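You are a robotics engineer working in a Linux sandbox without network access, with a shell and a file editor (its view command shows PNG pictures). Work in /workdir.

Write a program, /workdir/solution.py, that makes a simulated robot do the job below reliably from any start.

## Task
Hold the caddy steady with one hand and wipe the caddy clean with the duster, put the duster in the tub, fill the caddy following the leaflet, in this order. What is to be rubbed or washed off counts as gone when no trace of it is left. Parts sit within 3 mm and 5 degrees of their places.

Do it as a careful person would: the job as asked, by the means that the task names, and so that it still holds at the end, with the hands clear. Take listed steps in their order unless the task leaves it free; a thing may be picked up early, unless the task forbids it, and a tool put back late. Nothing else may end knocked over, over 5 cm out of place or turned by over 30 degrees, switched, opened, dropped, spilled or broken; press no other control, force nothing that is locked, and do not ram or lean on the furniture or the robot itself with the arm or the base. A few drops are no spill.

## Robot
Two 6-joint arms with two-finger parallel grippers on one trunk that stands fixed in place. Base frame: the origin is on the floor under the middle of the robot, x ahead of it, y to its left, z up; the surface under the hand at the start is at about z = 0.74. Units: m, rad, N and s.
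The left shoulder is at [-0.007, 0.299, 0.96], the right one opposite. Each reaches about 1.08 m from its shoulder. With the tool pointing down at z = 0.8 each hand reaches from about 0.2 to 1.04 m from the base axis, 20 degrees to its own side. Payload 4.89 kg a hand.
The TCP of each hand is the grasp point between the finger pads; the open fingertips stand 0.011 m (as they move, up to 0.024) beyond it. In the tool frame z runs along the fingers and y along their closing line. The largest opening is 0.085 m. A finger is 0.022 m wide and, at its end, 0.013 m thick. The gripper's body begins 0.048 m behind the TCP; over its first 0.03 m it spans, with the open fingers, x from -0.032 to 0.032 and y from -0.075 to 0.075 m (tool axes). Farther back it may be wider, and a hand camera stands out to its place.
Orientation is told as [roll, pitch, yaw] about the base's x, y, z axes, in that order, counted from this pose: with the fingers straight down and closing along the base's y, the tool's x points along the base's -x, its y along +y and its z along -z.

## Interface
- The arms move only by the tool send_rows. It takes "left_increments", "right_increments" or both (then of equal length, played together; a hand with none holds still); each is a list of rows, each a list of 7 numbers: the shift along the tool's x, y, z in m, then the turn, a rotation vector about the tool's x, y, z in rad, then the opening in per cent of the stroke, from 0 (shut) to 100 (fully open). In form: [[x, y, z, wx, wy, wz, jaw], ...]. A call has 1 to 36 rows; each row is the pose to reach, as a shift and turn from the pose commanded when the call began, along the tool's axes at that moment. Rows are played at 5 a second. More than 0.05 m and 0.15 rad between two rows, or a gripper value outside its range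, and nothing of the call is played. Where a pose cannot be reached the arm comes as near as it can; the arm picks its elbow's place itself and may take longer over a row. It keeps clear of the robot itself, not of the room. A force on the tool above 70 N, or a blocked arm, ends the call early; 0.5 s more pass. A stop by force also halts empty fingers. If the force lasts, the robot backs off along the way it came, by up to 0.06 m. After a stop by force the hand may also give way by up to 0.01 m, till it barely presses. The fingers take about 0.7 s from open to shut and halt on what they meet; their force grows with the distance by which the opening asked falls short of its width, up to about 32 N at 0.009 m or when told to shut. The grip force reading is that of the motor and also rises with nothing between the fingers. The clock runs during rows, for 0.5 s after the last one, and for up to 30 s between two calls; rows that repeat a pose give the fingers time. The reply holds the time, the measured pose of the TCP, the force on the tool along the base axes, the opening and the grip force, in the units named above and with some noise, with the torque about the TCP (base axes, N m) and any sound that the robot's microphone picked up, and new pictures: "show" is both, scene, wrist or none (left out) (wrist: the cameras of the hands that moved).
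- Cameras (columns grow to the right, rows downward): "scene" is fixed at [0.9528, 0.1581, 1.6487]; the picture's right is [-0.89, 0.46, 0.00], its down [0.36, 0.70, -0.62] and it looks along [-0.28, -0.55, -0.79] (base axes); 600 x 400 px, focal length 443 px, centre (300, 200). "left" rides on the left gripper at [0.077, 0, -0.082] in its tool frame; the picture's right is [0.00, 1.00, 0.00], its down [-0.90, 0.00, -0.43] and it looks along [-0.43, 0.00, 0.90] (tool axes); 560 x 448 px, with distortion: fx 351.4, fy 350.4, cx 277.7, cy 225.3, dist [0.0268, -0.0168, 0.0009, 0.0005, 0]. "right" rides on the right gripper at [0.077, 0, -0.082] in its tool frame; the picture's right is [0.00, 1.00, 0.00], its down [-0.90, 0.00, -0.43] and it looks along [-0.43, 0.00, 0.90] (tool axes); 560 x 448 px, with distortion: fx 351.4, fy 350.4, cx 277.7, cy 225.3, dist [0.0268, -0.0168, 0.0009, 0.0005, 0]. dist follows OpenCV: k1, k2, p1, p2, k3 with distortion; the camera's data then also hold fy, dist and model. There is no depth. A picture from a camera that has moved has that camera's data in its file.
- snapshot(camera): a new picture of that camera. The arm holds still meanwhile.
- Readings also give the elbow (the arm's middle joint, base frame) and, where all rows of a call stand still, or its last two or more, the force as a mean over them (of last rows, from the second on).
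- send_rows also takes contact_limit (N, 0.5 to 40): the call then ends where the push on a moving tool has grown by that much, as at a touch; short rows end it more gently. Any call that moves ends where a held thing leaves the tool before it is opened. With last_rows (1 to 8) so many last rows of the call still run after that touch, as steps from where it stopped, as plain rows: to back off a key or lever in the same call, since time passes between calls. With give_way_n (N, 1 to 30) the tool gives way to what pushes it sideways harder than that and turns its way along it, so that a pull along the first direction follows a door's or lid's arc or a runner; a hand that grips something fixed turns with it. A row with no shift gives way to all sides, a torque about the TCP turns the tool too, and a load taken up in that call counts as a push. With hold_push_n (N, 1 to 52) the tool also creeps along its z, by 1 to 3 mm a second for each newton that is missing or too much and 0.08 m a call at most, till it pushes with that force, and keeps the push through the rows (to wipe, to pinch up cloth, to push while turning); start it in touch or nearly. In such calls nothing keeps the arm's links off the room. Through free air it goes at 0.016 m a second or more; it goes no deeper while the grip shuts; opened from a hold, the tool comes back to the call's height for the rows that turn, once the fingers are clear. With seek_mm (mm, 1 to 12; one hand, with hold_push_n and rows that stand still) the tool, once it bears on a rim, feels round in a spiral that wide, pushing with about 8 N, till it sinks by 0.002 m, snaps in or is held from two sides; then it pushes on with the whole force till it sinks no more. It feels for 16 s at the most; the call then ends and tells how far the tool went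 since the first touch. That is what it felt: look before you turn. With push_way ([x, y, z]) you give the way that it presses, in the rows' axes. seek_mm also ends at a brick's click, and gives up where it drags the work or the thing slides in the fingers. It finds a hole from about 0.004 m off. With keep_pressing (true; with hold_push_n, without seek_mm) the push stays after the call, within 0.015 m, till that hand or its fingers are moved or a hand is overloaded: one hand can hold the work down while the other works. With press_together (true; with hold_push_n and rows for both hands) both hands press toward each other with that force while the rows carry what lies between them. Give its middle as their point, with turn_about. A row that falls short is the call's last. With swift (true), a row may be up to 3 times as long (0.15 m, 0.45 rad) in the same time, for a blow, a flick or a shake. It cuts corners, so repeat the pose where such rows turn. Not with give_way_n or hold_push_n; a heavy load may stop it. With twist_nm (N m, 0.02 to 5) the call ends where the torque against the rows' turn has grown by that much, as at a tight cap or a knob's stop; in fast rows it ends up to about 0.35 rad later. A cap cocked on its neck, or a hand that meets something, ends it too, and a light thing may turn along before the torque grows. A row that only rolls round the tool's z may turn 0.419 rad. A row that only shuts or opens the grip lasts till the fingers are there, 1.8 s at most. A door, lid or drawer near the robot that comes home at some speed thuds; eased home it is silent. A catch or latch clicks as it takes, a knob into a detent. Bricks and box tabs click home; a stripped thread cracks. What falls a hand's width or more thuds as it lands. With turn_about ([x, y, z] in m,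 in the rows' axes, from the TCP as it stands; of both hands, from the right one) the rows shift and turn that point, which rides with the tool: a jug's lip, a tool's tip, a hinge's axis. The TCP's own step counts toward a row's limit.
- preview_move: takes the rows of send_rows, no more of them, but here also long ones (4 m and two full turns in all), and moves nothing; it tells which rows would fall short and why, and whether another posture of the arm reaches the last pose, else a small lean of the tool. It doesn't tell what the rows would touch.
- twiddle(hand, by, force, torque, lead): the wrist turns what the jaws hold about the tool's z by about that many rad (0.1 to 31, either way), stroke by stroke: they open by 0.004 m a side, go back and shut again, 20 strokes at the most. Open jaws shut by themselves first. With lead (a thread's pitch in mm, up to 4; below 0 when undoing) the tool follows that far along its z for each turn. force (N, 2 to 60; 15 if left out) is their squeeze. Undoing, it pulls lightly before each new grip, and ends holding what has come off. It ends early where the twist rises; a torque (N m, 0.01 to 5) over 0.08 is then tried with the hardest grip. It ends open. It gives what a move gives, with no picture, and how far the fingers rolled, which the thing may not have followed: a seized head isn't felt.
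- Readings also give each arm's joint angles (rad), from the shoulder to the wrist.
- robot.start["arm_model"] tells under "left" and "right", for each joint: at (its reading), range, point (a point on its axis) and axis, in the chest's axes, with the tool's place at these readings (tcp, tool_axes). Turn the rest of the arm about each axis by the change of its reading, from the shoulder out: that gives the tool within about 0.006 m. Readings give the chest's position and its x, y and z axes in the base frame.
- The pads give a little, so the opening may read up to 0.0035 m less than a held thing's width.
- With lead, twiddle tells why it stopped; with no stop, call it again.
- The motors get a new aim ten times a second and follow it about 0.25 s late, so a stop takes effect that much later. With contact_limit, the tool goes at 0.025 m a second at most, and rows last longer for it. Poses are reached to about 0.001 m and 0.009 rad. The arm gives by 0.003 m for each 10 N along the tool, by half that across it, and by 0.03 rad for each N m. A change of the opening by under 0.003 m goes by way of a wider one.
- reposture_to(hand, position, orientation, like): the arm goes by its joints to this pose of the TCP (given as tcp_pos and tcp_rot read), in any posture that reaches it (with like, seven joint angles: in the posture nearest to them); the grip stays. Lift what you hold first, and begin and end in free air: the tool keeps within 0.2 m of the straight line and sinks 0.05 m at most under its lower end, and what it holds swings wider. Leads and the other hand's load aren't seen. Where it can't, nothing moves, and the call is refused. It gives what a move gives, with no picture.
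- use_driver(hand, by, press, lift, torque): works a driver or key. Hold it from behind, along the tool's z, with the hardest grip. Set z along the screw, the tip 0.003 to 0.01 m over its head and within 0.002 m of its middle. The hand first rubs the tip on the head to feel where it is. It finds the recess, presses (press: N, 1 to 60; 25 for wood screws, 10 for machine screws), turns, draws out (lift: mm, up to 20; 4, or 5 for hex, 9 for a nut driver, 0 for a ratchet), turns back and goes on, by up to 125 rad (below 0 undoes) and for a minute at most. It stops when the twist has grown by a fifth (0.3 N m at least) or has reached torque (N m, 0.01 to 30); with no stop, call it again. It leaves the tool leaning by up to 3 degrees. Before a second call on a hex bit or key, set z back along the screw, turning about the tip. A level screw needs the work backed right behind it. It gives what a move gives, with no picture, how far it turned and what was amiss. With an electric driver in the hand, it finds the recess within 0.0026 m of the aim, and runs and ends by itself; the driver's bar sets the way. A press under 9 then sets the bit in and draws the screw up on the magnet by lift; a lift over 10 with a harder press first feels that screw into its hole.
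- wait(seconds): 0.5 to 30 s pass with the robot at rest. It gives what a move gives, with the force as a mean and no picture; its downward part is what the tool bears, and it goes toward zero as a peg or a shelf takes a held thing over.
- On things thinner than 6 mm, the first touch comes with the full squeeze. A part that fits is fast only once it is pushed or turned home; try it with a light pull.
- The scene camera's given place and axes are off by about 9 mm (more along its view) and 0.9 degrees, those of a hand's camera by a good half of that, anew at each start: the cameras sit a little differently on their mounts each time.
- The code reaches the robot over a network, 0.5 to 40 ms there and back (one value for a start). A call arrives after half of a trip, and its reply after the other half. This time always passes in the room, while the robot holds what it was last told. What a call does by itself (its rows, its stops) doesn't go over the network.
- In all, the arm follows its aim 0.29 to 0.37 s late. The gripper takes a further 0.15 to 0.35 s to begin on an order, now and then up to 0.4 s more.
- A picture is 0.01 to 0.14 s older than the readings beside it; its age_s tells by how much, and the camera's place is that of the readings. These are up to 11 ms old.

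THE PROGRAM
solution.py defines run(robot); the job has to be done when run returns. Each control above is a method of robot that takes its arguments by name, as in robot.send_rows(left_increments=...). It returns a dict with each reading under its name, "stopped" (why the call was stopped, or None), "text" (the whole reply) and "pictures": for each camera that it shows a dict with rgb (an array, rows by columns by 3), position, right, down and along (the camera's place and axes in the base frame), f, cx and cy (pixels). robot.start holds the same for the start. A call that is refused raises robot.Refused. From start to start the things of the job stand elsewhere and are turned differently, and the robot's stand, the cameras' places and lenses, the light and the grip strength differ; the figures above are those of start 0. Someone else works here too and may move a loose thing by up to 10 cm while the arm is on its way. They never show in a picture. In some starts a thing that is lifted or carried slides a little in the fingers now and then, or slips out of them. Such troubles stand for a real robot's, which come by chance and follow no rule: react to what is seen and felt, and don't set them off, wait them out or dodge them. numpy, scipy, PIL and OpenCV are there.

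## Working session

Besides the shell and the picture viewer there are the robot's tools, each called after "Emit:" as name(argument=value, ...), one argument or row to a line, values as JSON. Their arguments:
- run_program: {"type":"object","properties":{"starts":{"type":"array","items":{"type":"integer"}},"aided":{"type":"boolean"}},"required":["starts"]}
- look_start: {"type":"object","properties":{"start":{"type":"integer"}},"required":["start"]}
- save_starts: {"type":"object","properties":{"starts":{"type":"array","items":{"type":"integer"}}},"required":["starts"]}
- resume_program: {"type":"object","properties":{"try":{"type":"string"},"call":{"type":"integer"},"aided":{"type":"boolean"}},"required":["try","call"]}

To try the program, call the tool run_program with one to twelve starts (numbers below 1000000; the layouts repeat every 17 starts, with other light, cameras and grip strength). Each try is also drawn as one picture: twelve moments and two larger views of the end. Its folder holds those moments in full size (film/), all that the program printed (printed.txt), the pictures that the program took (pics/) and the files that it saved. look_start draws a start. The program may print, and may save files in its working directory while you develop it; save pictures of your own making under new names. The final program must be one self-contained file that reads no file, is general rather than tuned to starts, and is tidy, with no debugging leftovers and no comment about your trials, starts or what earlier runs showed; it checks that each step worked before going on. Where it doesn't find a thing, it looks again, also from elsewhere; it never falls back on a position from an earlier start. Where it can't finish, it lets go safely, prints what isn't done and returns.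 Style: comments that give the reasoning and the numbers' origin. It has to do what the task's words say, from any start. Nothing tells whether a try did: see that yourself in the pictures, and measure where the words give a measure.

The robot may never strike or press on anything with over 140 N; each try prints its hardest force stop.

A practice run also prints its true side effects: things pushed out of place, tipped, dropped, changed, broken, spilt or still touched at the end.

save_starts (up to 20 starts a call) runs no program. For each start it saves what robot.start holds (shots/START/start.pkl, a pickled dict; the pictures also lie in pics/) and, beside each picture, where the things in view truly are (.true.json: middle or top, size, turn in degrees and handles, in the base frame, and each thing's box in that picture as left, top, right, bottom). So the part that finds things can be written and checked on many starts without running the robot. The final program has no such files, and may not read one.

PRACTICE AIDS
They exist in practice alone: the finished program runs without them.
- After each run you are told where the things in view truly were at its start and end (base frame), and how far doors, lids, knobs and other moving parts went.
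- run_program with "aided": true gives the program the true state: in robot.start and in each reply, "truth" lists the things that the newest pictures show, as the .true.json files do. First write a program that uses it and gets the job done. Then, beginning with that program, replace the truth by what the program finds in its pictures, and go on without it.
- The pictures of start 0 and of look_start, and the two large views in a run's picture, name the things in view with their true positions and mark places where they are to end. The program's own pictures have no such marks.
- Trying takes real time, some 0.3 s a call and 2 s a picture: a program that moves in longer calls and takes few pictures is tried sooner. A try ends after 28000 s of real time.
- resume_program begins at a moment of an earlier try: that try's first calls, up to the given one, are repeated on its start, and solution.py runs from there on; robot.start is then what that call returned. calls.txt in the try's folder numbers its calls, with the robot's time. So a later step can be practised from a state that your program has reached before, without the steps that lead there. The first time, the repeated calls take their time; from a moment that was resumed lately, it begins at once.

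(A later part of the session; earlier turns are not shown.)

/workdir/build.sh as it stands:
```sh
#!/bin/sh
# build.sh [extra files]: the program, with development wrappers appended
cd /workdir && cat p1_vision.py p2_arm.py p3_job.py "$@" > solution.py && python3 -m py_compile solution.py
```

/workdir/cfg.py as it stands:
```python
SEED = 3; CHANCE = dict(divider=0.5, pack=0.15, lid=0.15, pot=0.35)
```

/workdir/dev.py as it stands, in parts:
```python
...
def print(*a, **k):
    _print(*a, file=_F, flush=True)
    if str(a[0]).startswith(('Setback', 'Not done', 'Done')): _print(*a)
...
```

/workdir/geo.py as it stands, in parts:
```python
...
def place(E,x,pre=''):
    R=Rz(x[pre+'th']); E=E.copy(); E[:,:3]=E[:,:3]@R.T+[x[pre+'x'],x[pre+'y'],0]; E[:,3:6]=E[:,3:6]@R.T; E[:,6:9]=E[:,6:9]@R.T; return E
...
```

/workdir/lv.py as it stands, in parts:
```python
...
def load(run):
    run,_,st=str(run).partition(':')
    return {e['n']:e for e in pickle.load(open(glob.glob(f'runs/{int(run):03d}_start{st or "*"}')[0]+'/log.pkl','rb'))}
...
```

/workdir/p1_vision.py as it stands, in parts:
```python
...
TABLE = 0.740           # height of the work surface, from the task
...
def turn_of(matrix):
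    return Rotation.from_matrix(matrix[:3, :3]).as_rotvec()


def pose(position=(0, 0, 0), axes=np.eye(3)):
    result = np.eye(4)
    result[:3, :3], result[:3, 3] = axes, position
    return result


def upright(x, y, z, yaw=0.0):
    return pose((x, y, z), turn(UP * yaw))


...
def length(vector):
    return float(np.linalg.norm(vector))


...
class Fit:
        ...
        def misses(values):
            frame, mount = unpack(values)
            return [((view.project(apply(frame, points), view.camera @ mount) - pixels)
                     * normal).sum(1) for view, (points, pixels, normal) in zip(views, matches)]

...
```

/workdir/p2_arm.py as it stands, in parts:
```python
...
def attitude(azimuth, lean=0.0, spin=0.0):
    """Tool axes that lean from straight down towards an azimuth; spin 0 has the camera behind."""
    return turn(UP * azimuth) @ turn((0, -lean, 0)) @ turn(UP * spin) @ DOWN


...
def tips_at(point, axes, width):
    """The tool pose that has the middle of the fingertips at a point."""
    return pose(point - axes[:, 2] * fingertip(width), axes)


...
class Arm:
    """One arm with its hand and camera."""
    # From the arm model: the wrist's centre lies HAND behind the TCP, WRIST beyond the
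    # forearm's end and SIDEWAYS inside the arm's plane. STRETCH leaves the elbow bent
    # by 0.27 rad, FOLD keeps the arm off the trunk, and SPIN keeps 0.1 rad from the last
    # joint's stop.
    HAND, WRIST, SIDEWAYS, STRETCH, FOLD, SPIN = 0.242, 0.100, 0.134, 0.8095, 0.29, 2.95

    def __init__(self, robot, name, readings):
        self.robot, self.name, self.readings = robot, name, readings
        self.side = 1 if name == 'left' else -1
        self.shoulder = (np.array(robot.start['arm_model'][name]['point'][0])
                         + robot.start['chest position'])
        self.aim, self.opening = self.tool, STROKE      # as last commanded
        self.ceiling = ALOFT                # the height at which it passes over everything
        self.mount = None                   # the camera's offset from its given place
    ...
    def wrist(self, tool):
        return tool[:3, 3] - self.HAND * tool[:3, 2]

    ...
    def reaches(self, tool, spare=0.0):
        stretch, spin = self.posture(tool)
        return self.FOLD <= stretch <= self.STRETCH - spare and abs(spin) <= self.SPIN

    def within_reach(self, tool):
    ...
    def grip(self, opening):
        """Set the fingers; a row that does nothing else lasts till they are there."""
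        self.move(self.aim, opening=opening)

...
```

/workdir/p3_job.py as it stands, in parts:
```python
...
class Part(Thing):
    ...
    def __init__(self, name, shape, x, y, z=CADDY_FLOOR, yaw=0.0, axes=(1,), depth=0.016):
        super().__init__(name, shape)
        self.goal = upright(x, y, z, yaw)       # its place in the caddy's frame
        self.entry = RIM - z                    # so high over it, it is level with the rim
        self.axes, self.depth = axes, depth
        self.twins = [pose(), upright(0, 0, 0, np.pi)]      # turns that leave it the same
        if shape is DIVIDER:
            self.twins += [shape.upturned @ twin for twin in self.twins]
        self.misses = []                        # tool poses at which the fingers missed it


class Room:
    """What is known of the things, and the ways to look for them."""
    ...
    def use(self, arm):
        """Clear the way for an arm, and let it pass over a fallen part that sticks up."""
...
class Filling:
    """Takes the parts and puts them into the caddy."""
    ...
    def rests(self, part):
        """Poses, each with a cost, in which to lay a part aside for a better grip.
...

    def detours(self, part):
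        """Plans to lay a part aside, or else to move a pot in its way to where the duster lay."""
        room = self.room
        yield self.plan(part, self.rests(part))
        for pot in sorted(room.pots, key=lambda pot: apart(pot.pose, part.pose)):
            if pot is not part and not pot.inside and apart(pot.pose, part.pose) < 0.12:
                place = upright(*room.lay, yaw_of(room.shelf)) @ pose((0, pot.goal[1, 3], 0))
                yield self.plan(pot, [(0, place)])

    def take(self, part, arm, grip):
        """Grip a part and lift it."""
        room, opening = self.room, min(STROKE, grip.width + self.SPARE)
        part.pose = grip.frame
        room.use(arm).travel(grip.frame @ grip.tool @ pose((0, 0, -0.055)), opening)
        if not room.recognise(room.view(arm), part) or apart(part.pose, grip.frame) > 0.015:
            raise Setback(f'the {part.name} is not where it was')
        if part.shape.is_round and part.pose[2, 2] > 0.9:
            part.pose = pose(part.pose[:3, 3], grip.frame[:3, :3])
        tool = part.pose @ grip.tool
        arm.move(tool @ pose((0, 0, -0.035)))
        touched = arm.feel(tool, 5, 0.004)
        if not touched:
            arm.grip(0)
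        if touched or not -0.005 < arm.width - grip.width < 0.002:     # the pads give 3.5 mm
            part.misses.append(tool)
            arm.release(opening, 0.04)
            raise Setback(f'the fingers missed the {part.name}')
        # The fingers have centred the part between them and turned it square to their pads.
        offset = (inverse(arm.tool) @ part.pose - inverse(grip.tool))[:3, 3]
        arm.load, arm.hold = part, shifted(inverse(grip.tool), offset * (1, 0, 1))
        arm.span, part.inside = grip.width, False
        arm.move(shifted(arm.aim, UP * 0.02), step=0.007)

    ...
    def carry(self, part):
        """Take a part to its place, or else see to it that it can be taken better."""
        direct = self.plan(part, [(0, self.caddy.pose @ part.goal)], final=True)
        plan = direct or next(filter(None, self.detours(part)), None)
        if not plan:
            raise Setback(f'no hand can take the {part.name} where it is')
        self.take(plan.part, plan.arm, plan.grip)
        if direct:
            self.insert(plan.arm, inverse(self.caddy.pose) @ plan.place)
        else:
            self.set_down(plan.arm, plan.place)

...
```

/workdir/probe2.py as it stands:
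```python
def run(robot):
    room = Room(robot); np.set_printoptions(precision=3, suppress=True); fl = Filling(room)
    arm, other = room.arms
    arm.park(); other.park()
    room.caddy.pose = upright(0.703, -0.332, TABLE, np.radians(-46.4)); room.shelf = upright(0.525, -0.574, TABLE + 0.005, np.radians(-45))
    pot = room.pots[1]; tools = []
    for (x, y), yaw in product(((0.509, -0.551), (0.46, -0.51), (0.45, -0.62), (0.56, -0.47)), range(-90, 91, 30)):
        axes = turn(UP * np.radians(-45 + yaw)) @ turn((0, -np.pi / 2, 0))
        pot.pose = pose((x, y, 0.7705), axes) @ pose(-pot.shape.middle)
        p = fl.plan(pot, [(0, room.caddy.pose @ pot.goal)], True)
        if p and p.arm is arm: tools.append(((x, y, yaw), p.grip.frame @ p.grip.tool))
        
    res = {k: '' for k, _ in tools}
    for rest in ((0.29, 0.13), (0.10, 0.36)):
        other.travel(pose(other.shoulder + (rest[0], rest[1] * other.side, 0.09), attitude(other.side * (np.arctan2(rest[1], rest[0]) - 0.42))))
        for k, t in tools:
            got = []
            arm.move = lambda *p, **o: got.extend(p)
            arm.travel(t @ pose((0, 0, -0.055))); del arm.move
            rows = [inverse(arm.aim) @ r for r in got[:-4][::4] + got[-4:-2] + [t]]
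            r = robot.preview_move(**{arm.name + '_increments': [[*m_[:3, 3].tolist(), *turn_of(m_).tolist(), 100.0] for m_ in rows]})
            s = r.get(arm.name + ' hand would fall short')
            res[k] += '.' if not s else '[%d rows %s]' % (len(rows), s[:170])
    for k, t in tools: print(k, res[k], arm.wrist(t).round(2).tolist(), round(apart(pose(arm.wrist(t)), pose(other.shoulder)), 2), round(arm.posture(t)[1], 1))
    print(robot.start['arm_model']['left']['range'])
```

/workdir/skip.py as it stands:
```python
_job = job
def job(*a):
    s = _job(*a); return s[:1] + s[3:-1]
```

Emit:
run_program(
  starts=[26],
  aided=true,
)

```text
start 26: the program ran to its end; ended at 31 s after 16 calls; force stops 0; side effects: none; picture: runs/028_start26/film.png
truly, at the start (base frame, m): caddy middle [0.704, -0.332, 0.781], turned -137.0 degrees; duster middle [0.883, -0.141, 0.747]; duster tub top [0.975, -0.316, 0.744], turned -131.0 degrees; pocket divider middle [0.68, -0.668, 0.783], turned -135.0 degrees; pocket divider middle [0.619, -0.729, 0.783], turned -135.0 degrees; tissue pack middle [0.525, -0.574, 0.778], turned -135.0 degrees; slotted lid middle [0.461, -0.51, 0.76], turned -135.0 degrees; sugar pot middle [0.533, -0.707, 0.797], turned -135.0 degrees; stirrer pot middle [0.658, -0.582, 0.797], turned -135.0 degrees; toothpick pot middle [0.596, -0.645, 0.797], turned -135.0 degrees; tissue tray middle [0.492, -0.541, 0.746], turned -135.0 degrees; pot tray middle [0.615, -0.664, 0.75], turned -135.0 degrees
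truly, at the end (base frame, m): caddy middle [0.704, -0.332, 0.781], turned -137.0 degrees; duster middle [0.883, -0.141, 0.747]; duster tub top [0.975, -0.316, 0.744], turned -131.0 degrees; pocket divider middle [0.68, -0.668, 0.783], turned -135.0 degrees; pocket divider middle [0.619, -0.729, 0.783], turned -135.0 degrees; tissue pack middle [0.525, -0.574, 0.778], turned -135.0 degrees; slotted lid middle [0.461, -0.51, 0.76], turned -135.0 degrees; sugar pot middle [0.533, -0.707, 0.797], turned -135.0 degrees; stirrer pot middle [0.658, -0.582, 0.797], turned -135.0 degrees; toothpick pot middle [0.596, -0.645, 0.797], turned -135.0 degrees
(0.509, -0.551, -30) .. [0.45, -0.33, 0.94] 0.4 2.9
(0.509, -0.551, 0) [10 rows row 6, 7, 8, 9, 10 (row 6: joint 6 at its end (1 is at the shoulder); short by 0.021 m and 0.75 rad; another posture of the arm reaches the last pose)][10 rows row 6, 7, 8, 9, 10 (row 6: joint 6 at its end (1 is at the shoulder); short by 0.021 m and 0.75 rad; another posture of the arm reaches the last pose)] [0.35, -0.39, 0.94] 0.29 -2.9
(0.46, -0.51, -30) .. [0.4, -0.29, 0.94] 0.37 2.9
(0.46, -0.51, 0) [10 rows row 6, 7, 8, 9, 10 (row 6: joint 6 at its end (1 is at the shoulder); short by 0.019 m and 0.663 rad; no clear posture reaches the last pose from here; it does with the t][10 rows row 6, 7, 8, 9, 10 (row 6: joint 6 at its end (1 is at the shoulder); short by 0.019 m and 0.663 rad; no clear posture reaches the last pose from here; it does with the t] [0.3, -0.35, 0.94] 0.25 -2.9
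(0.46, -0.51, 30) [10 rows row 7, 8, 9, 10 (row 7: the arm would meet the other arm; short by 0.027 m and 1.012 rad; no clear posture reaches the last pose from here)][10 rows row 7, 8, 9, 10 (row 7: the arm would meet the other arm; short by 0.139 m and 5.253 rad; no clear posture reaches the last pose from here; it does with the tool turned b] [0.24, -0.45, 0.94] 0.18 -2.4
(0.56, -0.47, 30) [10 rows row 7, 8, 9, 10 (row 7: joint 6 at its end (1 is at the shoulder); short by 0.021 m and 0.82 rad; another posture of the arm reaches the last pose)][10 rows row 7, 8, 9, 10 (row 7: joint 6 at its end (1 is at the shoulder); short by 0.021 m and 0.82 rad; no clear posture reaches the last pose from here; it does with the tool ] [0.34, -0.41, 0.94] 0.28 -2.5
[[-2.96706, 2.96706], [-1.65806, 1.95477], [0.0, 0.0], [0.03491, 2.86234], [-1.15192, 4.76475], [-2.96706, 2.96706], [-3.05433, 3.05433]]
```

```bash
cd /workdir; python3 - <<'E'
s=open('probe2.py').read()
s=s.replace("((0.29, 0.13), (0.10, 0.36))","((0.29, 0.13), (0.22, 0.27), (0.22, 0.36), (0.10, 0.36), (0.0, 0.4))")
s=s.replace("res[k] += '.' if not s else '[%d rows %s]' % (len(rows), s[:170])","res[k] += '.' if not s else 'M' if 'other arm' in s else '[' + s.split(': ')[1][:25] + ']'")
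s=s.replace("[[*m_[:3, 3].tolist(), *turn_of(m_).tolist(), 100.0] for m_ in rows]","unwrapped(rows)")
s=s.replace("    print(robot.start['arm_model']['left']['range'])\n","")
s+='''
def unwrapped(rows):
    out, last = [], np.zeros(3)
    for m in rows:
        v = turn_of(m); w = v * (1 - 2 * np.pi / max(length(v), 1e-6))
        last = min((v, w), key=lambda u: length(u - last))
        out.append([*m[:3, 3].tolist(), *last.tolist(), 100.0])
    return out
'''
s=s.replace("    res = {k","""    for x, y, az in product((0.42, 0.47, 0.52), (0.45, 0.55), (0.3, 0.8)):
        t = tips_at(np.array([x, -y, 0.78]), attitude(-az, 0.84, 0.0), 0.051)
        if arm.reaches(t): tools.append(((x, y, az), t))
    res = {k""")
open('probe2.py','w').write(s)
E
./build.sh probe2.py
```

```text
(no output)
```

Emit:
run_program(
  starts=[26],
  aided=true,
)

```text
start 26: the program ran to its end; ended at 38 s after 77 calls; force stops 0; side effects: none; picture: runs/029_start26/film.png
truly, at the start (base frame, m): caddy middle [0.704, -0.332, 0.781], turned -137.0 degrees; duster middle [0.883, -0.141, 0.747]; duster tub top [0.975, -0.316, 0.744], turned -131.0 degrees; pocket divider middle [0.68, -0.668, 0.783], turned -135.0 degrees; pocket divider middle [0.619, -0.729, 0.783], turned -135.0 degrees; tissue pack middle [0.525, -0.574, 0.778], turned -135.0 degrees; slotted lid middle [0.461, -0.51, 0.76], turned -135.0 degrees; sugar pot middle [0.533, -0.707, 0.797], turned -135.0 degrees; stirrer pot middle [0.658, -0.582, 0.797], turned -135.0 degrees; toothpick pot middle [0.596, -0.645, 0.797], turned -135.0 degrees; tissue tray middle [0.492, -0.541, 0.746], turned -135.0 degrees; pot tray middle [0.615, -0.664, 0.75], turned -135.0 degrees
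truly, at the end (base frame, m): caddy middle [0.704, -0.332, 0.781], turned -137.0 degrees; duster middle [0.883, -0.141, 0.747]; duster tub top [0.975, -0.316, 0.744], turned -131.0 degrees; pocket divider middle [0.68, -0.668, 0.783], turned -135.0 degrees; pocket divider middle [0.619, -0.729, 0.783], turned -135.0 degrees; tissue pack middle [0.525, -0.574, 0.778], turned -135.0 degrees; slotted lid middle [0.461, -0.51, 0.76], turned -135.0 degrees; sugar pot middle [0.533, -0.707, 0.797], turned -135.0 degrees; stirrer pot middle [0.658, -0.582, 0.797], turned -135.0 degrees; toothpick pot middle [0.596, -0.645, 0.797], turned -135.0 degrees
(0.509, -0.551, -30) ..... [0.45, -0.33, 0.94] 0.4 2.9
(0.509, -0.551, 0) MMMM. [0.35, -0.39, 0.94] 0.29 -2.9
(0.46, -0.51, -30) ..... [0.4, -0.29, 0.94] 0.37 2.9
(0.46, -0.51, 0) MMMM. [0.3, -0.35, 0.94] 0.25 -2.9
(0.46, -0.51, 30) MMMMM [0.24, -0.45, 0.94] 0.18 -2.4
(0.56, -0.47, 30) MMMMM [0.34, -0.41, 0.94] 0.28 -2.5
(0.42, 0.45, 0.3) MMMMM [0.23, -0.39, 0.96] 0.17 0.7
(0.42, 0.45, 0.8) MMM.. [0.28, -0.31, 0.96] 0.25 0.2
(0.42, 0.55, 0.8) MMMMM [0.28, -0.41, 0.96] 0.22 0.2
(0.47, 0.45, 0.3) MMMMM [0.28, -0.39, 0.96] 0.22 0.6
(0.47, 0.45, 0.8) ..... [0.33, -0.31, 0.96] 0.29 0.2
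(0.47, 0.55, 0.8) MMMMM [0.33, -0.41, 0.96] 0.27 0.2
(0.52, 0.45, 0.3) MMMMM [0.33, -0.39, 0.96] 0.27 0.6
(0.52, 0.45, 0.8) ..... [0.38, -0.31, 0.96] 0.34 0.1
```

```bash
cd /workdir; cat > ed.py <<'E'
def sub(f, a, b):
    s = open(f).read(); assert s.count(a) == 1, (f, a, s.count(a)); open(f, 'w').write(s.replace(a, b))
E
python3 - <<'E'
from ed import sub
sub('p2_arm.py', '''    # by 0.27 rad, FOLD keeps the arm off the trunk, and SPIN keeps 0.1 rad from the last
    # joint's stop.
    HAND, WRIST, SIDEWAYS, STRETCH, FOLD, SPIN = 0.242, 0.100, 0.134, 0.8095, 0.29, 2.95
''', '''    # by 0.27 rad and SPIN keeps 0.1 rad from the last joint's stop. FOLD keeps the arm
    # off the trunk and BERTH the wrist off the other arm, as found with preview_move.
    HAND, WRIST, SIDEWAYS = 0.242, 0.100, 0.134
    STRETCH, SPIN, FOLD, BERTH = 0.8095, 2.95, 0.29, 0.35
''')
sub('p2_arm.py', '''        return self.FOLD <= stretch <= self.STRETCH - spare and abs(spin) <= self.SPIN
''', '''        berth = length((self.wrist(tool) - self.shoulder * (1, -1, 1))[:2])
        return (self.FOLD <= stretch <= self.STRETCH - spare and abs(spin) <= self.SPIN
                and berth >= self.BERTH)
''')
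sub('p3_job.py', '''    def detours(self, part):
        """Plans to lay a part aside, or else to move a pot in its way to where the duster lay."""
        room = self.room
        yield self.plan(part, self.rests(part))
''', '''    def direct(self, part, start):
        """The plan, if there is one, to take a part from a pose straight to its place."""
        before, part.pose = part.pose, start
        plan = self.plan(part, [(0, self.caddy.pose @ part.goal)], final=True)
        part.pose = before
        return plan

    def detours(self, part):
        """Plans to lay a part aside, or else to move a pot in its way to where the duster lay."""
        room = self.room
        yield self.plan(part, [(cost + 5 * (not self.direct(part, rest)), rest)
                               for cost, rest in self.rests(part)])
''')
sub('p3_job.py', '''        direct = self.plan(part, [(0, self.caddy.pose @ part.goal)], final=True)
''', '''        direct = self.direct(part, part.pose)
''')
sub('p3_job.py', '''        part.pose = grip.frame
        room.use(arm)''', '''        part.pose = grip.frame
        part.misses.append(grip.frame @ grip.tool)      # till the part is in the hand
        room.use(arm)''')
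sub('p3_job.py', '''            part.misses.append(tool)
''', '')
sub('p3_job.py', '''        # The fingers have centred''', '''        part.misses.pop()
        # The fingers have centred''')
sub('p3_job.py', "# tool poses at which the fingers missed it", "# tool poses at which taking it failed")
E
cat > t18.py <<'E'
import pickle, time, sys
exec(open('p1_vision.py').read()+open('p2_arm.py').read()+open('p3_job.py').read())
def setup(s):
    class R: start = pickle.load(open(f'shots/{s}/start.pkl','rb'))
    room = Room(R); return room, Filling(room)
rng = np.random.default_rng(1)
for s, cad, shelf, pots in ((0, (0.703, -0.332, -46.4), (0.525, -0.574, -45), ((0.596, -0.645), (0.658, -0.582), (0.533, -0.707))), (1, (0.752, 0.224, 2), (0.776, -0.035, 0), ((0.887, -0.036), (0.886, 0.052), (0.888, -0.124)))):
    room, fl = setup(s)
    room.caddy.pose = upright(*cad[:2], TABLE, np.radians(cad[2])); room.shelf = upright(*shelf[:2], TABLE + 0.005, np.radians(shelf[2]))
    for p, q in zip(room.pots, pots): p.pose = upright(*q, TABLE + 0.005)
    room.pack.pose = room.shelf.copy(); room.lid.pose = room.shelf @ pose((-0.091, 0, 0.0075))
    for part in (room.dividers[0], room.dividers[1], room.pots[0], room.pots[1], room.pots[2]):
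        if part in room.pots:
            for p in (room.pack, room.lid): p.inside = True; p.pose = room.caddy.pose @ p.goal
        part.pose = part.pose if part.pose is not None else upright(0.9, 0, TABLE)
        t = time.time()
        print(s, part.name, ' '.join('%.1f:%s' % (c, (lambda p: p.arm.name[0] if p else '-')(fl.direct(part, r))) for c, r in fl.rests(part)), '%.0fs' % (time.time() - t))
        part.inside = True; part.pose = room.caddy.pose @ part.goal
E
python3 t18.py
```

```text
0 divider 2.6:r 3.6:r 2.1:r 3.1:r 1.5:r 2.5:r 1.0:r 2.0:r 0.5:- 1.5:r 1.0:- 2.0:r 1.5:r 2.5:r 2.1:r 3.1:r 2.6:r 3.6:r 14s
0 divider 2.6:r 3.6:r 2.1:r 3.1:r 1.5:r 2.5:r 1.0:r 2.0:r 0.5:- 1.5:r 1.0:- 2.0:r 1.5:r 2.5:r 2.1:r 3.1:r 2.6:r 3.6:r 16s
0 purple pot 0.0:r 2.6:- 2.1:r 1.5:r 1.0:l 0.5:- 1.0:- 1.5:- 2.1:r 2.6:- 11s
0 orange pot 0.0:r 2.6:r 2.1:r 1.5:r 1.0:l 0.5:- 1.0:- 1.5:- 2.1:r 2.6:- 11s
0 green pot 0.0:r 2.6:r 2.1:r 1.5:r 1.0:l 0.5:- 1.0:- 1.5:- 2.1:r 2.6:r 9s
1 divider 2.6:l 3.6:l 2.1:l 3.1:r 1.5:l 2.5:r 1.0:l 2.0:r 0.5:l 1.5:l 1.0:l 2.0:r 1.5:l 2.5:l 2.1:l 3.1:r 2.6:l 3.6:r 15s
1 divider 2.6:l 3.6:l 2.1:l 3.1:r 1.5:l 2.5:r 1.0:l 2.0:l 0.5:l 1.5:l 1.0:l 2.0:l 1.5:l 2.5:l 2.1:l 3.1:r 2.6:l 3.6:r 16s
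1 purple pot 0.0:r 2.6:- 2.1:- 1.5:l 1.0:l 0.5:r 1.0:r 1.5:r 2.1:r 2.6:- 14s
1 orange pot 0.0:l 2.6:- 2.1:- 1.5:r 1.0:l 0.5:l 1.0:l 1.5:l 2.1:r 2.6:- 16s
1 green pot 0.0:l 2.6:- 2.1:- 1.5:r 1.0:l 0.5:l 1.0:l 1.5:l 2.1:r 2.6:r 13s
```

```bash
cd /workdir; sed -n 215,252p runs/023_start26/log.txt | cut -c1-230; grep -l "slipped" runs/*/log.txt | tr '\n' ' '; echo; for f in $(grep -l "left the tool" runs/*/log.txt); do echo $f $(grep -c "left the tool" $f) $(grep -c DROP $f); done
```

```text
[ 411.9 1842s c196]   plan purple pot right w51 lean 0>0 tip [ 0.  0. 80.] to (628.0 -360.9 743.5 | 0.0 0.0 -46.4) True
[ 411.9 1842s c196] take purple pot right 
[ 417.8 1848s c198]   fit v53 recognise purple pot (594.8 -645.2 745.0 | 0.0 0.0 -44.7) d (-0.5 -0.0 0.0 | 0.0 0.0 -0.0) sup 0.79 sh 1.00 col 0.84 w 0.79 sp 0.08
[ 421.2 1852s c200]   feel False err [-0.1  0.3  0.1] F [0.7, 0.6, -0.7]
[ 423.1 1854s c201]   grip 0 0.0508 26.2
[ 424.4 1856s c202] insert right 
[ 428.3 1865s c204]   truth toothpick pot off [ 0. -0.  4.] yaw -140.0 tilt 0
[ 428.3 1865s c204]   fit v54 fit purple pot (629.3 -362.7 862.3 | 0.1 -0.2 -46.4) d (0.3 -0.9 -0.3 | 0.0 -0.1 -0.0) sup 0.97 sh 0.90 col 0.58 w 0.95 sp 0.31
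[ 428.3 1865s c204]   fit v54 stayed caddy (702.9 -331.8 740.0 | 0.0 0.0 -46.3) d (-0.0 0.1 0.0 | 0.0 0.0 0.1) sup 0.94 sh 0.33 col 1.00 w 0.94 sp 0.13
[ 428.3 1865s c204]   hold (-0.3 -0.9 101.5 | -180.0 0.1 -180.0) True
[ 432.0 1871s c206]   feel False err [-0.7 -0.  -0.4] F [-0.3, 0.7, -1.9]
[ 433.1 1874s c208]   truth toothpick pot off [0. 1. 5.] yaw -140.0 tilt 1
[ 433.1 1874s c208]   fit v55 fit purple pot (627.4 -360.7 834.2 | -0.1 0.1 -46.4) d (-0.2 0.1 0.3 | 0.0 -0.2 -0.0) sup 0.96 sh 0.90 col 0.51 w 0.87 sp 0.33
[ 433.1 1874s c208]   fit v55 stayed caddy (702.7 -331.2 740.0 | 0.0 0.0 -46.4) d (-0.6 0.3 0.0 | 0.0 0.0 -0.1) sup 0.98 sh 0.30 col 1.00 w 0.98 sp 0.11
[ 433.1 1874s c208]   hold (-0.2 -0.8 101.2 | -180.0 0.3 -180.0) True
[ 436.7 1879s c210]   feel False err [ 0.6  0.2 -0.3] F [-0.1, -0.3, -0.4]
[ 440.9 1886s c211]   feel False err [ 0.4 -0.2  0.6] F [-0.5, -0.3, -0.4]
[ 442.4 1887s c212]   grip 0.057999999999999996 0.0581 0.0
[ 447.3 1895s c215]   fit v56 recognise caddy (702.7 -331.8 740.0 | 0.0 0.0 -46.5) d (0.4 -0.4 0.0 | 0.0 0.0 -0.1) sup 0.84 sh 0.38 col 1.00 w 0.84 sp 0.10
[ 447.3 1895s c215]   fit v56 stayed caddy (702.8 -331.9 740.0 | 0.0 0.0 -46.5) d (0.1 0.0 0.0 | 0.0 0.0 0.1) sup 0.97 sh 0.38 col 1.00 w 0.97 sp 0.09
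[ 447.3 1895s c215]   fit v56 <genexpr> purple pot (627.8 -360.7 743.5 | 0.0 0.0 -46.5) d (-0.2 0.0 0.0 | 0.0 0.0 0.0) sup 0.75 sh 1.00 col 0.96 w 0.75 sp 0.10
[ 447.3 1895s c215]   fit v56 <genexpr> purple pot (627.8 -360.7 743.5 | 0.0 0.0 -46.5) d (-2.2 -2.1 0.0 | 0.0 0.0 0.0) sup 0.75 sh 1.00 col 0.96 w 0.75 sp 0.10
[ 447.3 1895s c215]   fit v56 <genexpr> purple pot (626.2 -359.0 743.5 | 0.0 0.0 -46.5) d (-0.4 2.2 0.0 | 0.0 0.0 -0.0) sup 0.51 sh 1.00 col 0.40 w 0.41 sp 0.13
[ 447.3 1895s c215]   fit v56 <genexpr> purple pot (628.0 -357.8 743.5 | 0.0 0.0 -46.5) d (0.8 -0.6 0.0 | 0.0 0.0 0.0) sup 0.59 sh 1.00 col 0.32 w 0.42 sp 0.13
[ 447.3 1895s c215]   fit v56 <genexpr> purple pot (627.8 -360.7 743.5 | 0.0 0.0 -46.5) d (-3.1 2.8 0.0 | 0.0 0.0 0.0) sup 0.75 sh 1.00 col 0.96 w 0.75 sp 0.10
[ 447.3 1895s c215]   check purple pot True [-0.2  0.  -0. ]
[ 447.3 1895s c215] locate orange pot
[ 447.3 1895s c215] confirm orange pot 
[ 450.8 1900s c217]   fit v57 recognise orange pot (657.2 -583.2 745.0 | 0.0 0.0 -47.1) d (-0.3 -1.2 0.0 | 0.0 0.0 -2.1) sup 0.91 sh 1.00 col 0.99 w 0.91 sp 0.20
[ 450.8 1903s c217]   plan orange pot right w51 lean 0>0 tip [ 0.  0. 80.] to (681.7 -309.7 743.5 | 0.0 0.0 -46.5) True
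[ 450.8 1903s c217] take orange pot right 
[ 456.9 1910s c219]   fit v58 recognise orange pot (657.1 -582.8 745.0 | 0.0 0.0 -44.7) d (-0.3 0.2 0.0 | 0.0 0.0 -0.0) sup 0.89 sh 1.00 col 0.87 w 0.89 sp 0.08
[ 460.3 1914s c221]   feel False err [-0.  -0.2 -0.3] F [0.4, 0.4, 0.4]
[ 462.2 1916s c222]   grip 0 0.0509 25.9
[ 463.5 1918s c223] insert right 
[ 463.5 1921s c224]   reply send_rows stopped in row 8 (right hand): the held thing left the tool; the commanded pose is now the measured one []
Setback: the orange pot slipped out of the right hand
[ 465.4 1921s c224] locate caddy
runs/014_start9/log.txt runs/016_start1/log.txt runs/016_start16/log.txt runs/016_start2/log.txt runs/016_start5/log.txt runs/016_start6/log.txt runs/018_start1/log.txt runs/018_start16/log.txt runs/018_start2/log.txt runs/018_start3/log.txt runs/018_start5/log.txt runs/018_start7/log.txt runs/018_start8/log.txt runs/018_start9/log.txt runs/019_start16/log.txt runs/019_start2/log.txt runs/019_start3/log.txt runs/019_start4/log.txt runs/019_start5/log.txt runs/019_start6/log.txt runs/019_start9/log.txt runs/022_start10/log.txt runs/022_start11/log.txt runs/022_start16/log.txt runs/022_start2/log.txt runs/022_start4/log.txt runs/022_start7/log.txt runs/022_start8/log.txt runs/023_start26/log.txt 
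runs/014_start9/log.txt 1 0
runs/019_start16/log.txt 1 2
runs/022_start10/log.txt 1 2
runs/022_start16/log.txt 1 2
runs/023_start26/log.txt 2 0
```

```bash
cd /workdir; python3 - <<'E'
import re,glob
n=0
for f in sorted(glob.glob('runs/*/log.txt')):
    for l in open(f):
        m=re.search(r'fit v(\d+) fit (.*?) \(.*?\) d \((.*?)\) sup ([\d.]+)',l)
        if m:
            n+=1
            d=[float(x) for x in m.group(3).replace('|','').split()]
            if max(abs(x) for x in d[:3])>2.5 or max(abs(x) for x in d[3:])>2.5 or float(m.group(4))<0.75: print(f[5:-8],m.group(1),m.group(2),d,m.group(4))
print(n)
E
for f in runs/014_start9 runs/019_start16 runs/022_start10 runs/022_start16; do grep -B5 "left the tool" $f/log.txt | cut -c1-170; echo; done
```

```text
013_start16 36 divider [0.7, -0.4, -7.2, 0.0, 0.0, 0.0] 1.00
014_start1 60 green pot [0.3, 0.8, 2.6, 0.0, -1.4, -0.1] 0.84
014_start12 37 tissue pack [0.1, -0.1, -2.6, -0.0, 0.0, -0.0] 0.95
015_start14 39 purple pot [-0.9, -0.4, -2.5, -0.0, 0.2, 0.0] 0.44
015_start15 17 divider [-2.3, 0.2, 0.3, 0.0, 3.5, -0.0] 0.94
016_start16 18 divider [0.2, 0.0, -7.2, 0.0, -0.4, -0.0] 1.00
016_start16 33 divider [-0.7, 1.7, -1.6, 2.6, 0.0, 0.1] 1.00
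016_start5 52 purple pot [-9.9, -0.5, 1.0, 0.0, 6.5, 0.0] 0.73
016_start5 56 purple pot [1.3, -0.4, -1.8, 0.0, -0.8, 0.0] 0.64
019_start16 33 lid [-0.1, 0.0, -2.9, 0.3, 0.0, -0.0] 0.95
019_start16 46 purple pot [-0.3, 0.8, -3.7, 0.0, 0.3, 0.0] 0.74
019_start5 40 lid [-0.1, 0.0, 0.0, 0.5, -0.0, 0.3] 0.59
019_start5 41 lid [-0.1, -0.5, 2.3, -1.9, 0.0, -0.0] 0.66
022_start10 37 divider [1.4, 0.4, 1.3, -0.0, -1.4, 0.1] 0.72
022_start10 51 lid [0.5, -0.0, 0.0, -0.2, -0.0, -0.2] 0.56
022_start11 63 orange pot [-1.8, 0.3, -5.9, 0.0, 1.8, 0.0] 0.65
022_start16 44 divider [-1.5, 0.3, -8.5, 0.0, 0.2, 0.1] 1.00
022_start7 73 purple pot [-3.7, -0.3, -0.3, 0.0, 2.2, 0.0] 0.99
575
[ 442.0 1860s c218]   plan right grip (0.0 0.0 101.0 | 0.0 0.0 0.0) flip (0.0 0.0 0.0 | 0.0 0.0 0.0)
[ 447.7 1866s c220]   fit v58 recognise orange pot (657.8 -583.2 745.0 | 0.0 0.0 -44.4) d (-0.4 -0.7 0.0 | 0.0 0.0 0.3) sup 0.91 sh 1.00 col 0.97 w 0.91 sp 0.10
[ 451.2 1868s c222]   feel False err [ 0.1 -0.2 -1. ] F [0.3, 0.1, 0.4]
[ 453.1 1871s c223]   grip 0 0.0508 19.9
[ 454.4 1872s c224] insert right 
[ 454.4 1876s c225]   reply send_rows stopped in row 12 (right hand): the held thing left the tool; the commanded pose is now the measured one ['heard']

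[ 312.3  440s c156] take purple pot right 
[ 318.6  447s c158]   fit v41 recognise purple pot (611.5 -643.3 745.0 | 0.0 0.0 -43.2) d (-0.2 -0.1 0.0 | 0.0 0.0 0.0) sup 0.88 sh 1.00 col 0.83 w 0.88 sp 0.09
[ 322.2  450s c160]   feel False err [ 0.6 -0.2 -0.7] F [-0.5, 0.6, -0.1]
[ 324.2  452s c161]   grip 0 0.0508 29.3
[ 325.5  453s c162] insert right 
[ 325.5  455s c163]   reply send_rows stopped in row 8 (right hand): the held thing left the tool; the commanded pose is now the measured one []

[ 646.0 1588s c288]   fit v65 recognise green pot (886.8 -124.8 743.9 | 0.0 0.0 -4.1) d (0.8 -0.1 -1.1 | 0.0 0.0 -3.9) sup 0.49 sh 1.00 col 0.73 w 0.49 sp 0.43
[ 646.0 1588s c288]   fit v65 stayed green pot (885.0 -124.9 745.0 | 0.0 0.0 -0.2) d (-1.0 -0.2 0.0 | 0.0 0.0 0.0) sup 0.85 sh 1.00 col 0.73 w 0.85 sp 0.11
[ 650.6 1591s c290]   feel False err [ 0.4 -0.5  1.1] F [-0.2, 0.4, 0.2]
[ 652.8 1592s c291]   grip 0 0.0508 23.0
[ 654.1 1594s c292] insert left 
[ 654.1 1596s c293]   reply send_rows stopped in row 8 (left hand): the held thing left the tool; the commanded pose is now the measured one []

[ 288.4 1264s c120] take divider right 
[ 294.3 1270s c122]   fit v36 recognise divider (631.7 -740.9 745.0 | 0.0 0.0 -44.0) d (-0.2 0.2 0.0 | 0.0 0.0 -0.7) sup 1.00 sh 1.00 col 1.00 w 1.00 sp 0.12
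[ 297.9 1274s c124]   feel False err [ 0.1 -0.3  0.5] F [-0.8, 0.2, -0.1]
[ 300.1 1276s c125]   grip 0 0.0563 29.5
[ 301.4 1278s c126] insert right 
[ 301.4 1282s c127]   reply send_rows stopped in row 12 (right hand): the held thing left the tool; the commanded pose is now the measured one []
```

```bash
cd /workdir; echo "SEED = 5; CHANCE = dict(divider=0.3, pack=0.0, lid=0.15, pot=0.5)" > cfg.py; ./build.sh dev.py skip.py drop.py cfg.py
```

```text
(no output)
```

Emit:
run_program(
  starts=[34,43,50,51,60,35,36,38],
  aided=true,
)

```text
start 34: the program ran to its end; ended at 590 s after 270 calls; force stops 0; side effects: none; picture: runs/030_start34/film.png
truly, at the start (base frame, m): caddy middle [0.708, -0.338, 0.781], turned -131.0 degrees; duster middle [0.883, -0.141, 0.747]; duster tub top [0.96, -0.336, 0.744], turned -134.0 degrees; pocket divider middle [0.685, -0.674, 0.783], turned -136.0 degrees; pocket divider middle [0.623, -0.733, 0.783], turned -136.0 degrees; tissue pack middle [0.525, -0.574, 0.778], turned -135.0 degrees; slotted lid middle [0.461, -0.51, 0.76], turned -135.0 degrees; sugar pot middle [0.538, -0.709, 0.797], turned -136.0 degrees; stirrer pot middle [0.665, -0.588, 0.797], turned -136.0 degrees; toothpick pot middle [0.601, -0.649, 0.797], turned -136.0 degrees; tissue tray middle [0.492, -0.541, 0.746], turned -135.0 degrees
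truly, at the end (base frame, m): caddy middle [0.709, -0.338, 0.781], turned -131.0 degrees; duster middle [0.883, -0.141, 0.747]; duster tub top [0.96, -0.336, 0.744], turned -134.0 degrees; pocket divider middle [0.71, -0.289, 0.782], turned -41.0 degrees; pocket divider middle [0.662, -0.346, 0.782], turned -41.0 degrees; tissue pack middle [0.733, -0.358, 0.777], turned -131.0 degrees; slotted lid middle [0.733, -0.358, 0.823], turned -131.0 degrees; sugar pot middle [0.734, -0.261, 0.796], turned -131.0 degrees; stirrer pot middle [0.686, -0.317, 0.796], turned -132.0 degrees; toothpick pot middle [0.637, -0.373, 0.796], turned -132.0 degrees; tissue tray middle [0.491, -0.541, 0.746], turned -135.0 degrees; pot tray middle [0.621, -0.669, 0.75], turned -136.0 degrees
DROP lid
Setback: the lid slipped out of the right hand
DROP orange pot
Setback: the orange pot slipped out of the right hand
Done.

start 43: the program ran to its end; ended at 604 s after 291 calls; force stops 0; side effects: none; picture: runs/030_start43/film.png
truly, at the start (base frame, m): caddy middle [0.704, -0.332, 0.781], turned -137.0 degrees; duster middle [0.883, -0.141, 0.747]; duster tub top [0.975, -0.316, 0.744], turned -131.0 degrees; pocket divider middle [0.68, -0.668, 0.783], turned -135.0 degrees; pocket divider middle [0.619, -0.729, 0.783], turned -135.0 degrees; tissue pack middle [0.525, -0.574, 0.778], turned -135.0 degrees; slotted lid middle [0.461, -0.51, 0.76], turned -135.0 degrees; sugar pot middle [0.533, -0.707, 0.797], turned -135.0 degrees; stirrer pot middle [0.658, -0.582, 0.797], turned -135.0 degrees; toothpick pot middle [0.596, -0.645, 0.797], turned -135.0 degrees; tissue tray middle [0.492, -0.541, 0.746], turned -135.0 degrees; pot tray middle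 [0.615, -0.664, 0.75], turned -135.0 degrees
truly, at the end (base frame, m): caddy middle [0.703, -0.332, 0.781], turned -137.0 degrees; duster middle [0.883, -0.141, 0.747]; duster tub top [0.975, -0.316, 0.744], turned -131.0 degrees; pocket divider middle [0.709, -0.284, 0.782], turned -47.0 degrees; pocket divider middle [0.656, -0.336, 0.782], turned -47.0 degrees; tissue pack middle [0.725, -0.356, 0.777], turned -137.0 degrees; slotted lid middle [0.726, -0.355, 0.823], turned -137.0 degrees; sugar pot middle [0.736, -0.259, 0.796], turned -136.0 degrees; stirrer pot middle [0.682, -0.309, 0.796], turned -137.0 degrees; toothpick pot middle [0.629, -0.36, 0.796], turned -126.0 degrees; tissue tray middle [0.492, -0.541, 0.746], turned -135.0 degrees; pot tray middle [0.616, -0.664, 0.75], turned -135.0 degrees
DROP lid
Setback: the lid slipped out of the right hand
DROP purple pot
Setback: the purple pot slipped out of the right hand
DROP green pot
Setback: the green pot slipped out of the right hand
Done.

start 50: the program ran to its end; ended at 585 s after 198 calls; force stops 0; side effects: none; picture: runs/030_start50/film.png
truly, at the start (base frame, m): caddy middle [0.687, -0.334, 0.781], turned -144.0 degrees; duster middle [0.883, -0.141, 0.747]; duster tub top [0.978, -0.329, 0.744], turned -134.0 degrees; pocket divider middle [0.691, -0.679, 0.783], turned -134.0 degrees; pocket divider middle [0.631, -0.741, 0.783], turned -134.0 degrees; tissue pack middle [0.527, -0.579, 0.778], turned -132.0 degrees; slotted lid middle [0.46, -0.518, 0.76], turned -132.0 degrees; sugar pot middle [0.545, -0.72, 0.797], turned -134.0 degrees; stirrer pot middle [0.668, -0.594, 0.797], turned -134.0 degrees; toothpick pot middle [0.606, -0.657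, 0.797], turned -134.0 degrees; tissue tray middle [0.492, -0.548, 0.746], turned -132.0 degrees; pot tray middle [0.626, -0.676, 0.75], turned -134.0 degrees
truly, at the end (base frame, m): caddy middle [0.687, -0.334, 0.781], turned -144.0 degrees; duster middle [0.883, -0.141, 0.747]; duster tub top [0.978, -0.329, 0.744], turned -134.0 degrees; pocket divider middle [0.699, -0.288, 0.782], turned -54.0 degrees; pocket divider middle [0.639, -0.332, 0.782], turned 126.0 degrees; tissue pack middle [0.704, -0.36, 0.777], turned -143.0 degrees; slotted lid middle [0.705, -0.36, 0.823], turned -144.0 degrees; sugar pot middle [0.544, -0.72, 0.797], turned -133.0 degrees; stirrer pot middle [0.668, -0.594, 0.797], turned -134.0 degrees; toothpick pot middle [0.566, -0.402, 0.766], turned -151.0 degrees; tissue tray middle [0.492, -0.548, 0.746], turned -132.0 degrees; pot tray middle [0.626, -0.676, 0.75], turned -134.0 degrees
DROP divider
Setback: the divider slipped out of the right hand
DROP purple pot
Setback: the purple pot slipped out of the right hand
Setback: no hand can take the purple pot where it is
Setback: no hand can take the purple pot where it is
Setback: no hand can take the purple pot where it is
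Setback: no hand can take the purple pot where it is
Setback: no hand can take the purple pot where it is
Not done: put in the purple pot, put in the orange pot, put in the green pot, check the lid, check the purple pot, check the orange pot, check the green pot

start 51: the program ran to its end; ended at 561 s after 255 calls; force stops 0; side effects: none; picture: runs/030_start51/film.png
truly, at the start (base frame, m): caddy middle [0.708, -0.338, 0.781], turned -131.0 degrees; duster middle [0.883, -0.141, 0.747]; duster tub top [0.96, -0.336, 0.744], turned -134.0 degrees; pocket divider middle [0.685, -0.674, 0.783], turned -136.0 degrees; pocket divider middle [0.623, -0.733, 0.783], turned -136.0 degrees; tissue pack middle [0.525, -0.574, 0.778], turned -135.0 degrees; slotted lid middle [0.461, -0.51, 0.76], turned -135.0 degrees; sugar pot middle [0.538, -0.709, 0.797], turned -136.0 degrees; stirrer pot middle [0.665, -0.588, 0.797], turned -136.0 degrees; toothpick pot middle [0.601, -0.649, 0.797], turned -136.0 degrees; tissue tray middle [0.492, -0.541, 0.746], turned -135.0 degrees; pot tray middle [0.621, -0.669, 0.75], turned -136.0 degrees
truly, at the end (base frame, m): caddy middle [0.708, -0.339, 0.781], turned -131.0 degrees; duster middle [0.883, -0.141, 0.747]; duster tub top [0.96, -0.336, 0.744], turned -134.0 degrees; pocket divider middle [0.71, -0.291, 0.782], turned -41.0 degrees; tissue pack middle [0.733, -0.359, 0.777], turned -131.0 degrees; slotted lid middle [0.733, -0.359, 0.823], turned -131.0 degrees; sugar pot middle [0.734, -0.262, 0.796], turned -131.0 degrees; stirrer pot middle [0.685, -0.318, 0.796], turned -131.0 degrees; toothpick pot middle [0.636, -0.374, 0.796], turned -132.0 degrees; tissue tray middle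 [0.492, -0.541, 0.746], turned -135.0 degrees; pot tray middle [0.621, -0.669, 0.75], turned -136.0 degrees
DROP divider
Setback: the divider slipped out of the right hand
Setback: the divider is not where it was
DROP purple pot
Setback: the purple pot slipped out of the right hand
Done.

start 60: the program ran to its end; ended at 570 s after 259 calls; force stops 0; side effects: none; picture: runs/030_start60/film.png
truly, at the start (base frame, m): caddy middle [0.704, -0.332, 0.781], turned -137.0 degrees; duster middle [0.883, -0.141, 0.747]; duster tub top [0.975, -0.316, 0.744], turned -131.0 degrees; pocket divider middle [0.68, -0.668, 0.783], turned -135.0 degrees; pocket divider middle [0.619, -0.729, 0.783], turned -135.0 degrees; tissue pack middle [0.525, -0.574, 0.778], turned -135.0 degrees; slotted lid middle [0.461, -0.51, 0.76], turned -135.0 degrees; sugar pot middle [0.533, -0.707, 0.797], turned -135.0 degrees; stirrer pot middle [0.658, -0.582, 0.797], turned -135.0 degrees; toothpick pot middle [0.596, -0.645, 0.797], turned -135.0 degrees; tissue tray middle [0.492, -0.541, 0.746], turned -135.0 degrees; pot tray middle [0.615, -0.664, 0.75], turned -135.0 degrees
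truly, at the end (base frame, m): caddy middle [0.704, -0.332, 0.781], turned -137.0 degrees; duster middle [0.883, -0.141, 0.747]; duster tub top [0.975, -0.316, 0.744], turned -131.0 degrees; pocket divider middle [0.71, -0.285, 0.782], turned -47.0 degrees; pocket divider middle [0.656, -0.335, 0.782], turned -47.0 degrees; tissue pack middle [0.725, -0.356, 0.777], turned -137.0 degrees; slotted lid middle [0.726, -0.355, 0.823], turned -137.0 degrees; sugar pot middle [0.737, -0.259, 0.796], turned -137.0 degrees; stirrer pot middle [0.684, -0.309, 0.796], turned -100.0 degrees; toothpick pot middle [0.629, -0.359, 0.796], turned -116.0 degrees; tissue tray middle [0.492, -0.541, 0.746], turned -135.0 degrees; pot tray middle [0.615, -0.664, 0.75], turned -135.0 degrees
DROP purple pot
Setback: the purple pot slipped out of the right hand
DROP orange pot
Setback: the orange pot slipped out of the right hand
Done.

start 35: the program ran to its end; ended at 244 s after 89 calls; force stops 0; side effects: none; picture: runs/030_start35/film.png
truly, at the start (base frame, m): caddy middle [0.752, 0.224, 0.781], turned -88.0 degrees; duster middle [0.724, 0.524, 0.747]; duster tub top [0.923, 0.45, 0.744], turned -89.0 degrees; pocket divider middle [0.963, 0.008, 0.783], turned -90.0 degrees; pocket divider middle [0.963, -0.078, 0.783], turned -90.0 degrees; tissue pack middle [0.776, -0.035, 0.778], turned -89.0 degrees; slotted lid middle [0.685, -0.036, 0.76], turned -89.0 degrees; sugar pot middle [0.888, -0.124, 0.797], turned -90.0 degrees; stirrer pot middle [0.886, 0.052, 0.797], turned -90.0 degrees; toothpick pot middle [0.887, -0.036, 0.797], turned -90.0 degrees; tissue tray middle [0.729, -0.036, 0.746], turned -89.0 degrees
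truly, at the end (base frame, m): caddy middle [0.752, 0.224, 0.781], turned -88.0 degrees; duster middle [0.724, 0.524, 0.747]; duster tub top [0.923, 0.45, 0.744], turned -89.0 degrees; pocket divider middle [0.925, 0.021, 0.782], turned -85.0 degrees; pocket divider middle [0.723, 0.187, 0.782], turned 2.0 degrees; tissue pack middle [0.776, -0.035, 0.778], turned -89.0 degrees; slotted lid middle [0.685, -0.036, 0.76], turned -89.0 degrees; sugar pot middle [0.888, -0.124, 0.797], turned -90.0 degrees; stirrer pot middle [0.886, 0.053, 0.797], turned -89.0 degrees; toothpick pot middle [0.887, -0.036, 0.797], turned -90.0 degrees; pot tray middle [0.915, -0.035, 0.75], turned -90.0 degrees; tissue tray middle [0.729, -0.036, 0.746], turned -89.0 degrees
Setback: the divider slipped out of the right hand
lution.py", line 1617, in carry
    plan = direct or next(filter(None, self.detours(part)), None)
                     ~~~~^^^^^^^^^^^^^^^^^^^^^^^^^^^^^^^^^^^^^^^^
  File "solution.py", line 1507, in detours
    place = upright(*room.lay, yaw_of(room.shelf)) @ pose((0, pot.goal[1, 3], 0))
            ~~~~~~~^^^^^^^^^^^^^^^^^^^^^^^^^^^^^^^
TypeError: Value after * must be an iterable, not NoneType

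start 36: the program ran to its end; ended at 317 s after 77 calls; force stops 0; side effects: none; picture: runs/030_start36/film.png
truly, at the start (base frame, m): caddy middle [0.741, 0.253, 0.781], turned -103.0 degrees; duster middle [0.724, 0.524, 0.747]; duster tub top [0.922, 0.483, 0.744], turned -94.0 degrees; pocket divider middle [0.953, 0.008, 0.783], turned -90.0 degrees; pocket divider middle [0.953, -0.078, 0.783], turned -90.0 degrees; tissue pack middle [0.777, -0.035, 0.778], turned -90.0 degrees; slotted lid middle [0.686, -0.035, 0.76], turned -90.0 degrees; sugar pot middle [0.877, -0.123, 0.797], turned -90.0 degrees; stirrer pot middle [0.877, 0.053, 0.797], turned -90.0 degrees; toothpick pot middle [0.877, -0.035, 0.797], turned -90.0 degrees
truly, at the end (base frame, m): caddy middle [0.741, 0.253, 0.781], turned -103.0 degrees; duster middle [0.724, 0.524, 0.747]; duster tub top [0.922, 0.483, 0.744], turned -94.0 degrees; tissue pack middle [0.777, -0.035, 0.778], turned -90.0 degrees; slotted lid middle [0.686, -0.035, 0.76], turned -90.0 degrees; sugar pot middle [0.877, -0.123, 0.797], turned -90.0 degrees
Setback: the divider slipped out of the right hand
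Setback: no hand can take the divider where it is
Setback: no hand can take the divider where it is
Setback: no hand can take the divider where it is
Setback: no hand can take the divider where it is
Setback: no hand can take the divider where it is
Not done: put in the divider, put in the divider, put in the tissue pack, put in the lid, put in the purple pot, put in the orange pot, put in the green pot, check the lid, check the purple pot, check the orange pot, check the green pot

start 38: the program ran to its end; ended at 184 s after 62 calls; force stops 0; side effects: none; picture: runs/030_start38/film.png
truly, at the start (base frame, m): caddy middle [0.758, 0.244, 0.781], turned -84.0 degrees; duster middle [0.724, 0.524, 0.747]; duster tub top [0.959, 0.438, 0.744], turned -90.0 degrees; pocket divider middle [0.953, 0.008, 0.783], turned -90.0 degrees; pocket divider middle [0.953, -0.078, 0.783], turned -90.0 degrees; tissue pack middle [0.777, -0.035, 0.778], turned -90.0 degrees; slotted lid middle [0.686, -0.035, 0.76], turned -90.0 degrees; sugar pot middle [0.877, -0.123, 0.797], turned -90.0 degrees; stirrer pot middle [0.877, 0.053, 0.797], turned -90.0 degrees; toothpick pot middle [0.877, -0.035, 0.797], turned -90.0 degrees
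truly, at the end (base frame, m): caddy middle [0.758, 0.244, 0.781], turned -84.0 degrees; duster middle [0.724, 0.524, 0.747]; duster tub top [0.959, 0.438, 0.744], turned -90.0 degrees; pocket divider middle [0.953, 0.008, 0.783], turned -90.0 degrees; pocket divider middle [0.921, -0.059, 0.778], turned -103.0 degrees; tissue pack middle [0.777, -0.035, 0.778], turned -90.0 degrees; slotted lid middle [0.686, -0.035, 0.76], turned -90.0 degrees; sugar pot middle [0.877, -0.123, 0.797], turned -90.0 degrees; stirrer pot middle [0.877, 0.053, 0.797], turned -90.0 degrees; toothpick pot middle [0.877, -0.035, 0.797], turned -90.0 degrees; pot tray middle [0.905, -0.035, 0.75], turned -90.0 degrees; tissue tray middle [0.73, -0.035, 0.746], turned -90.0 degrees
DROP divider
Setback: the divider slipped out of the right hand
lution.py", line 1617, in carry
    plan = direct or next(filter(None, self.detours(part)), None)
                     ~~~~^^^^^^^^^^^^^^^^^^^^^^^^^^^^^^^^^^^^^^^^
  File "solution.py", line 1507, in detours
    place = upright(*room.lay, yaw_of(room.shelf)) @ pose((0, pot.goal[1, 3], 0))
            ~~~~~~~^^^^^^^^^^^^^^^^^^^^^^^^^^^^^^^
TypeError: Value after * must be an iterable, not NoneType
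```

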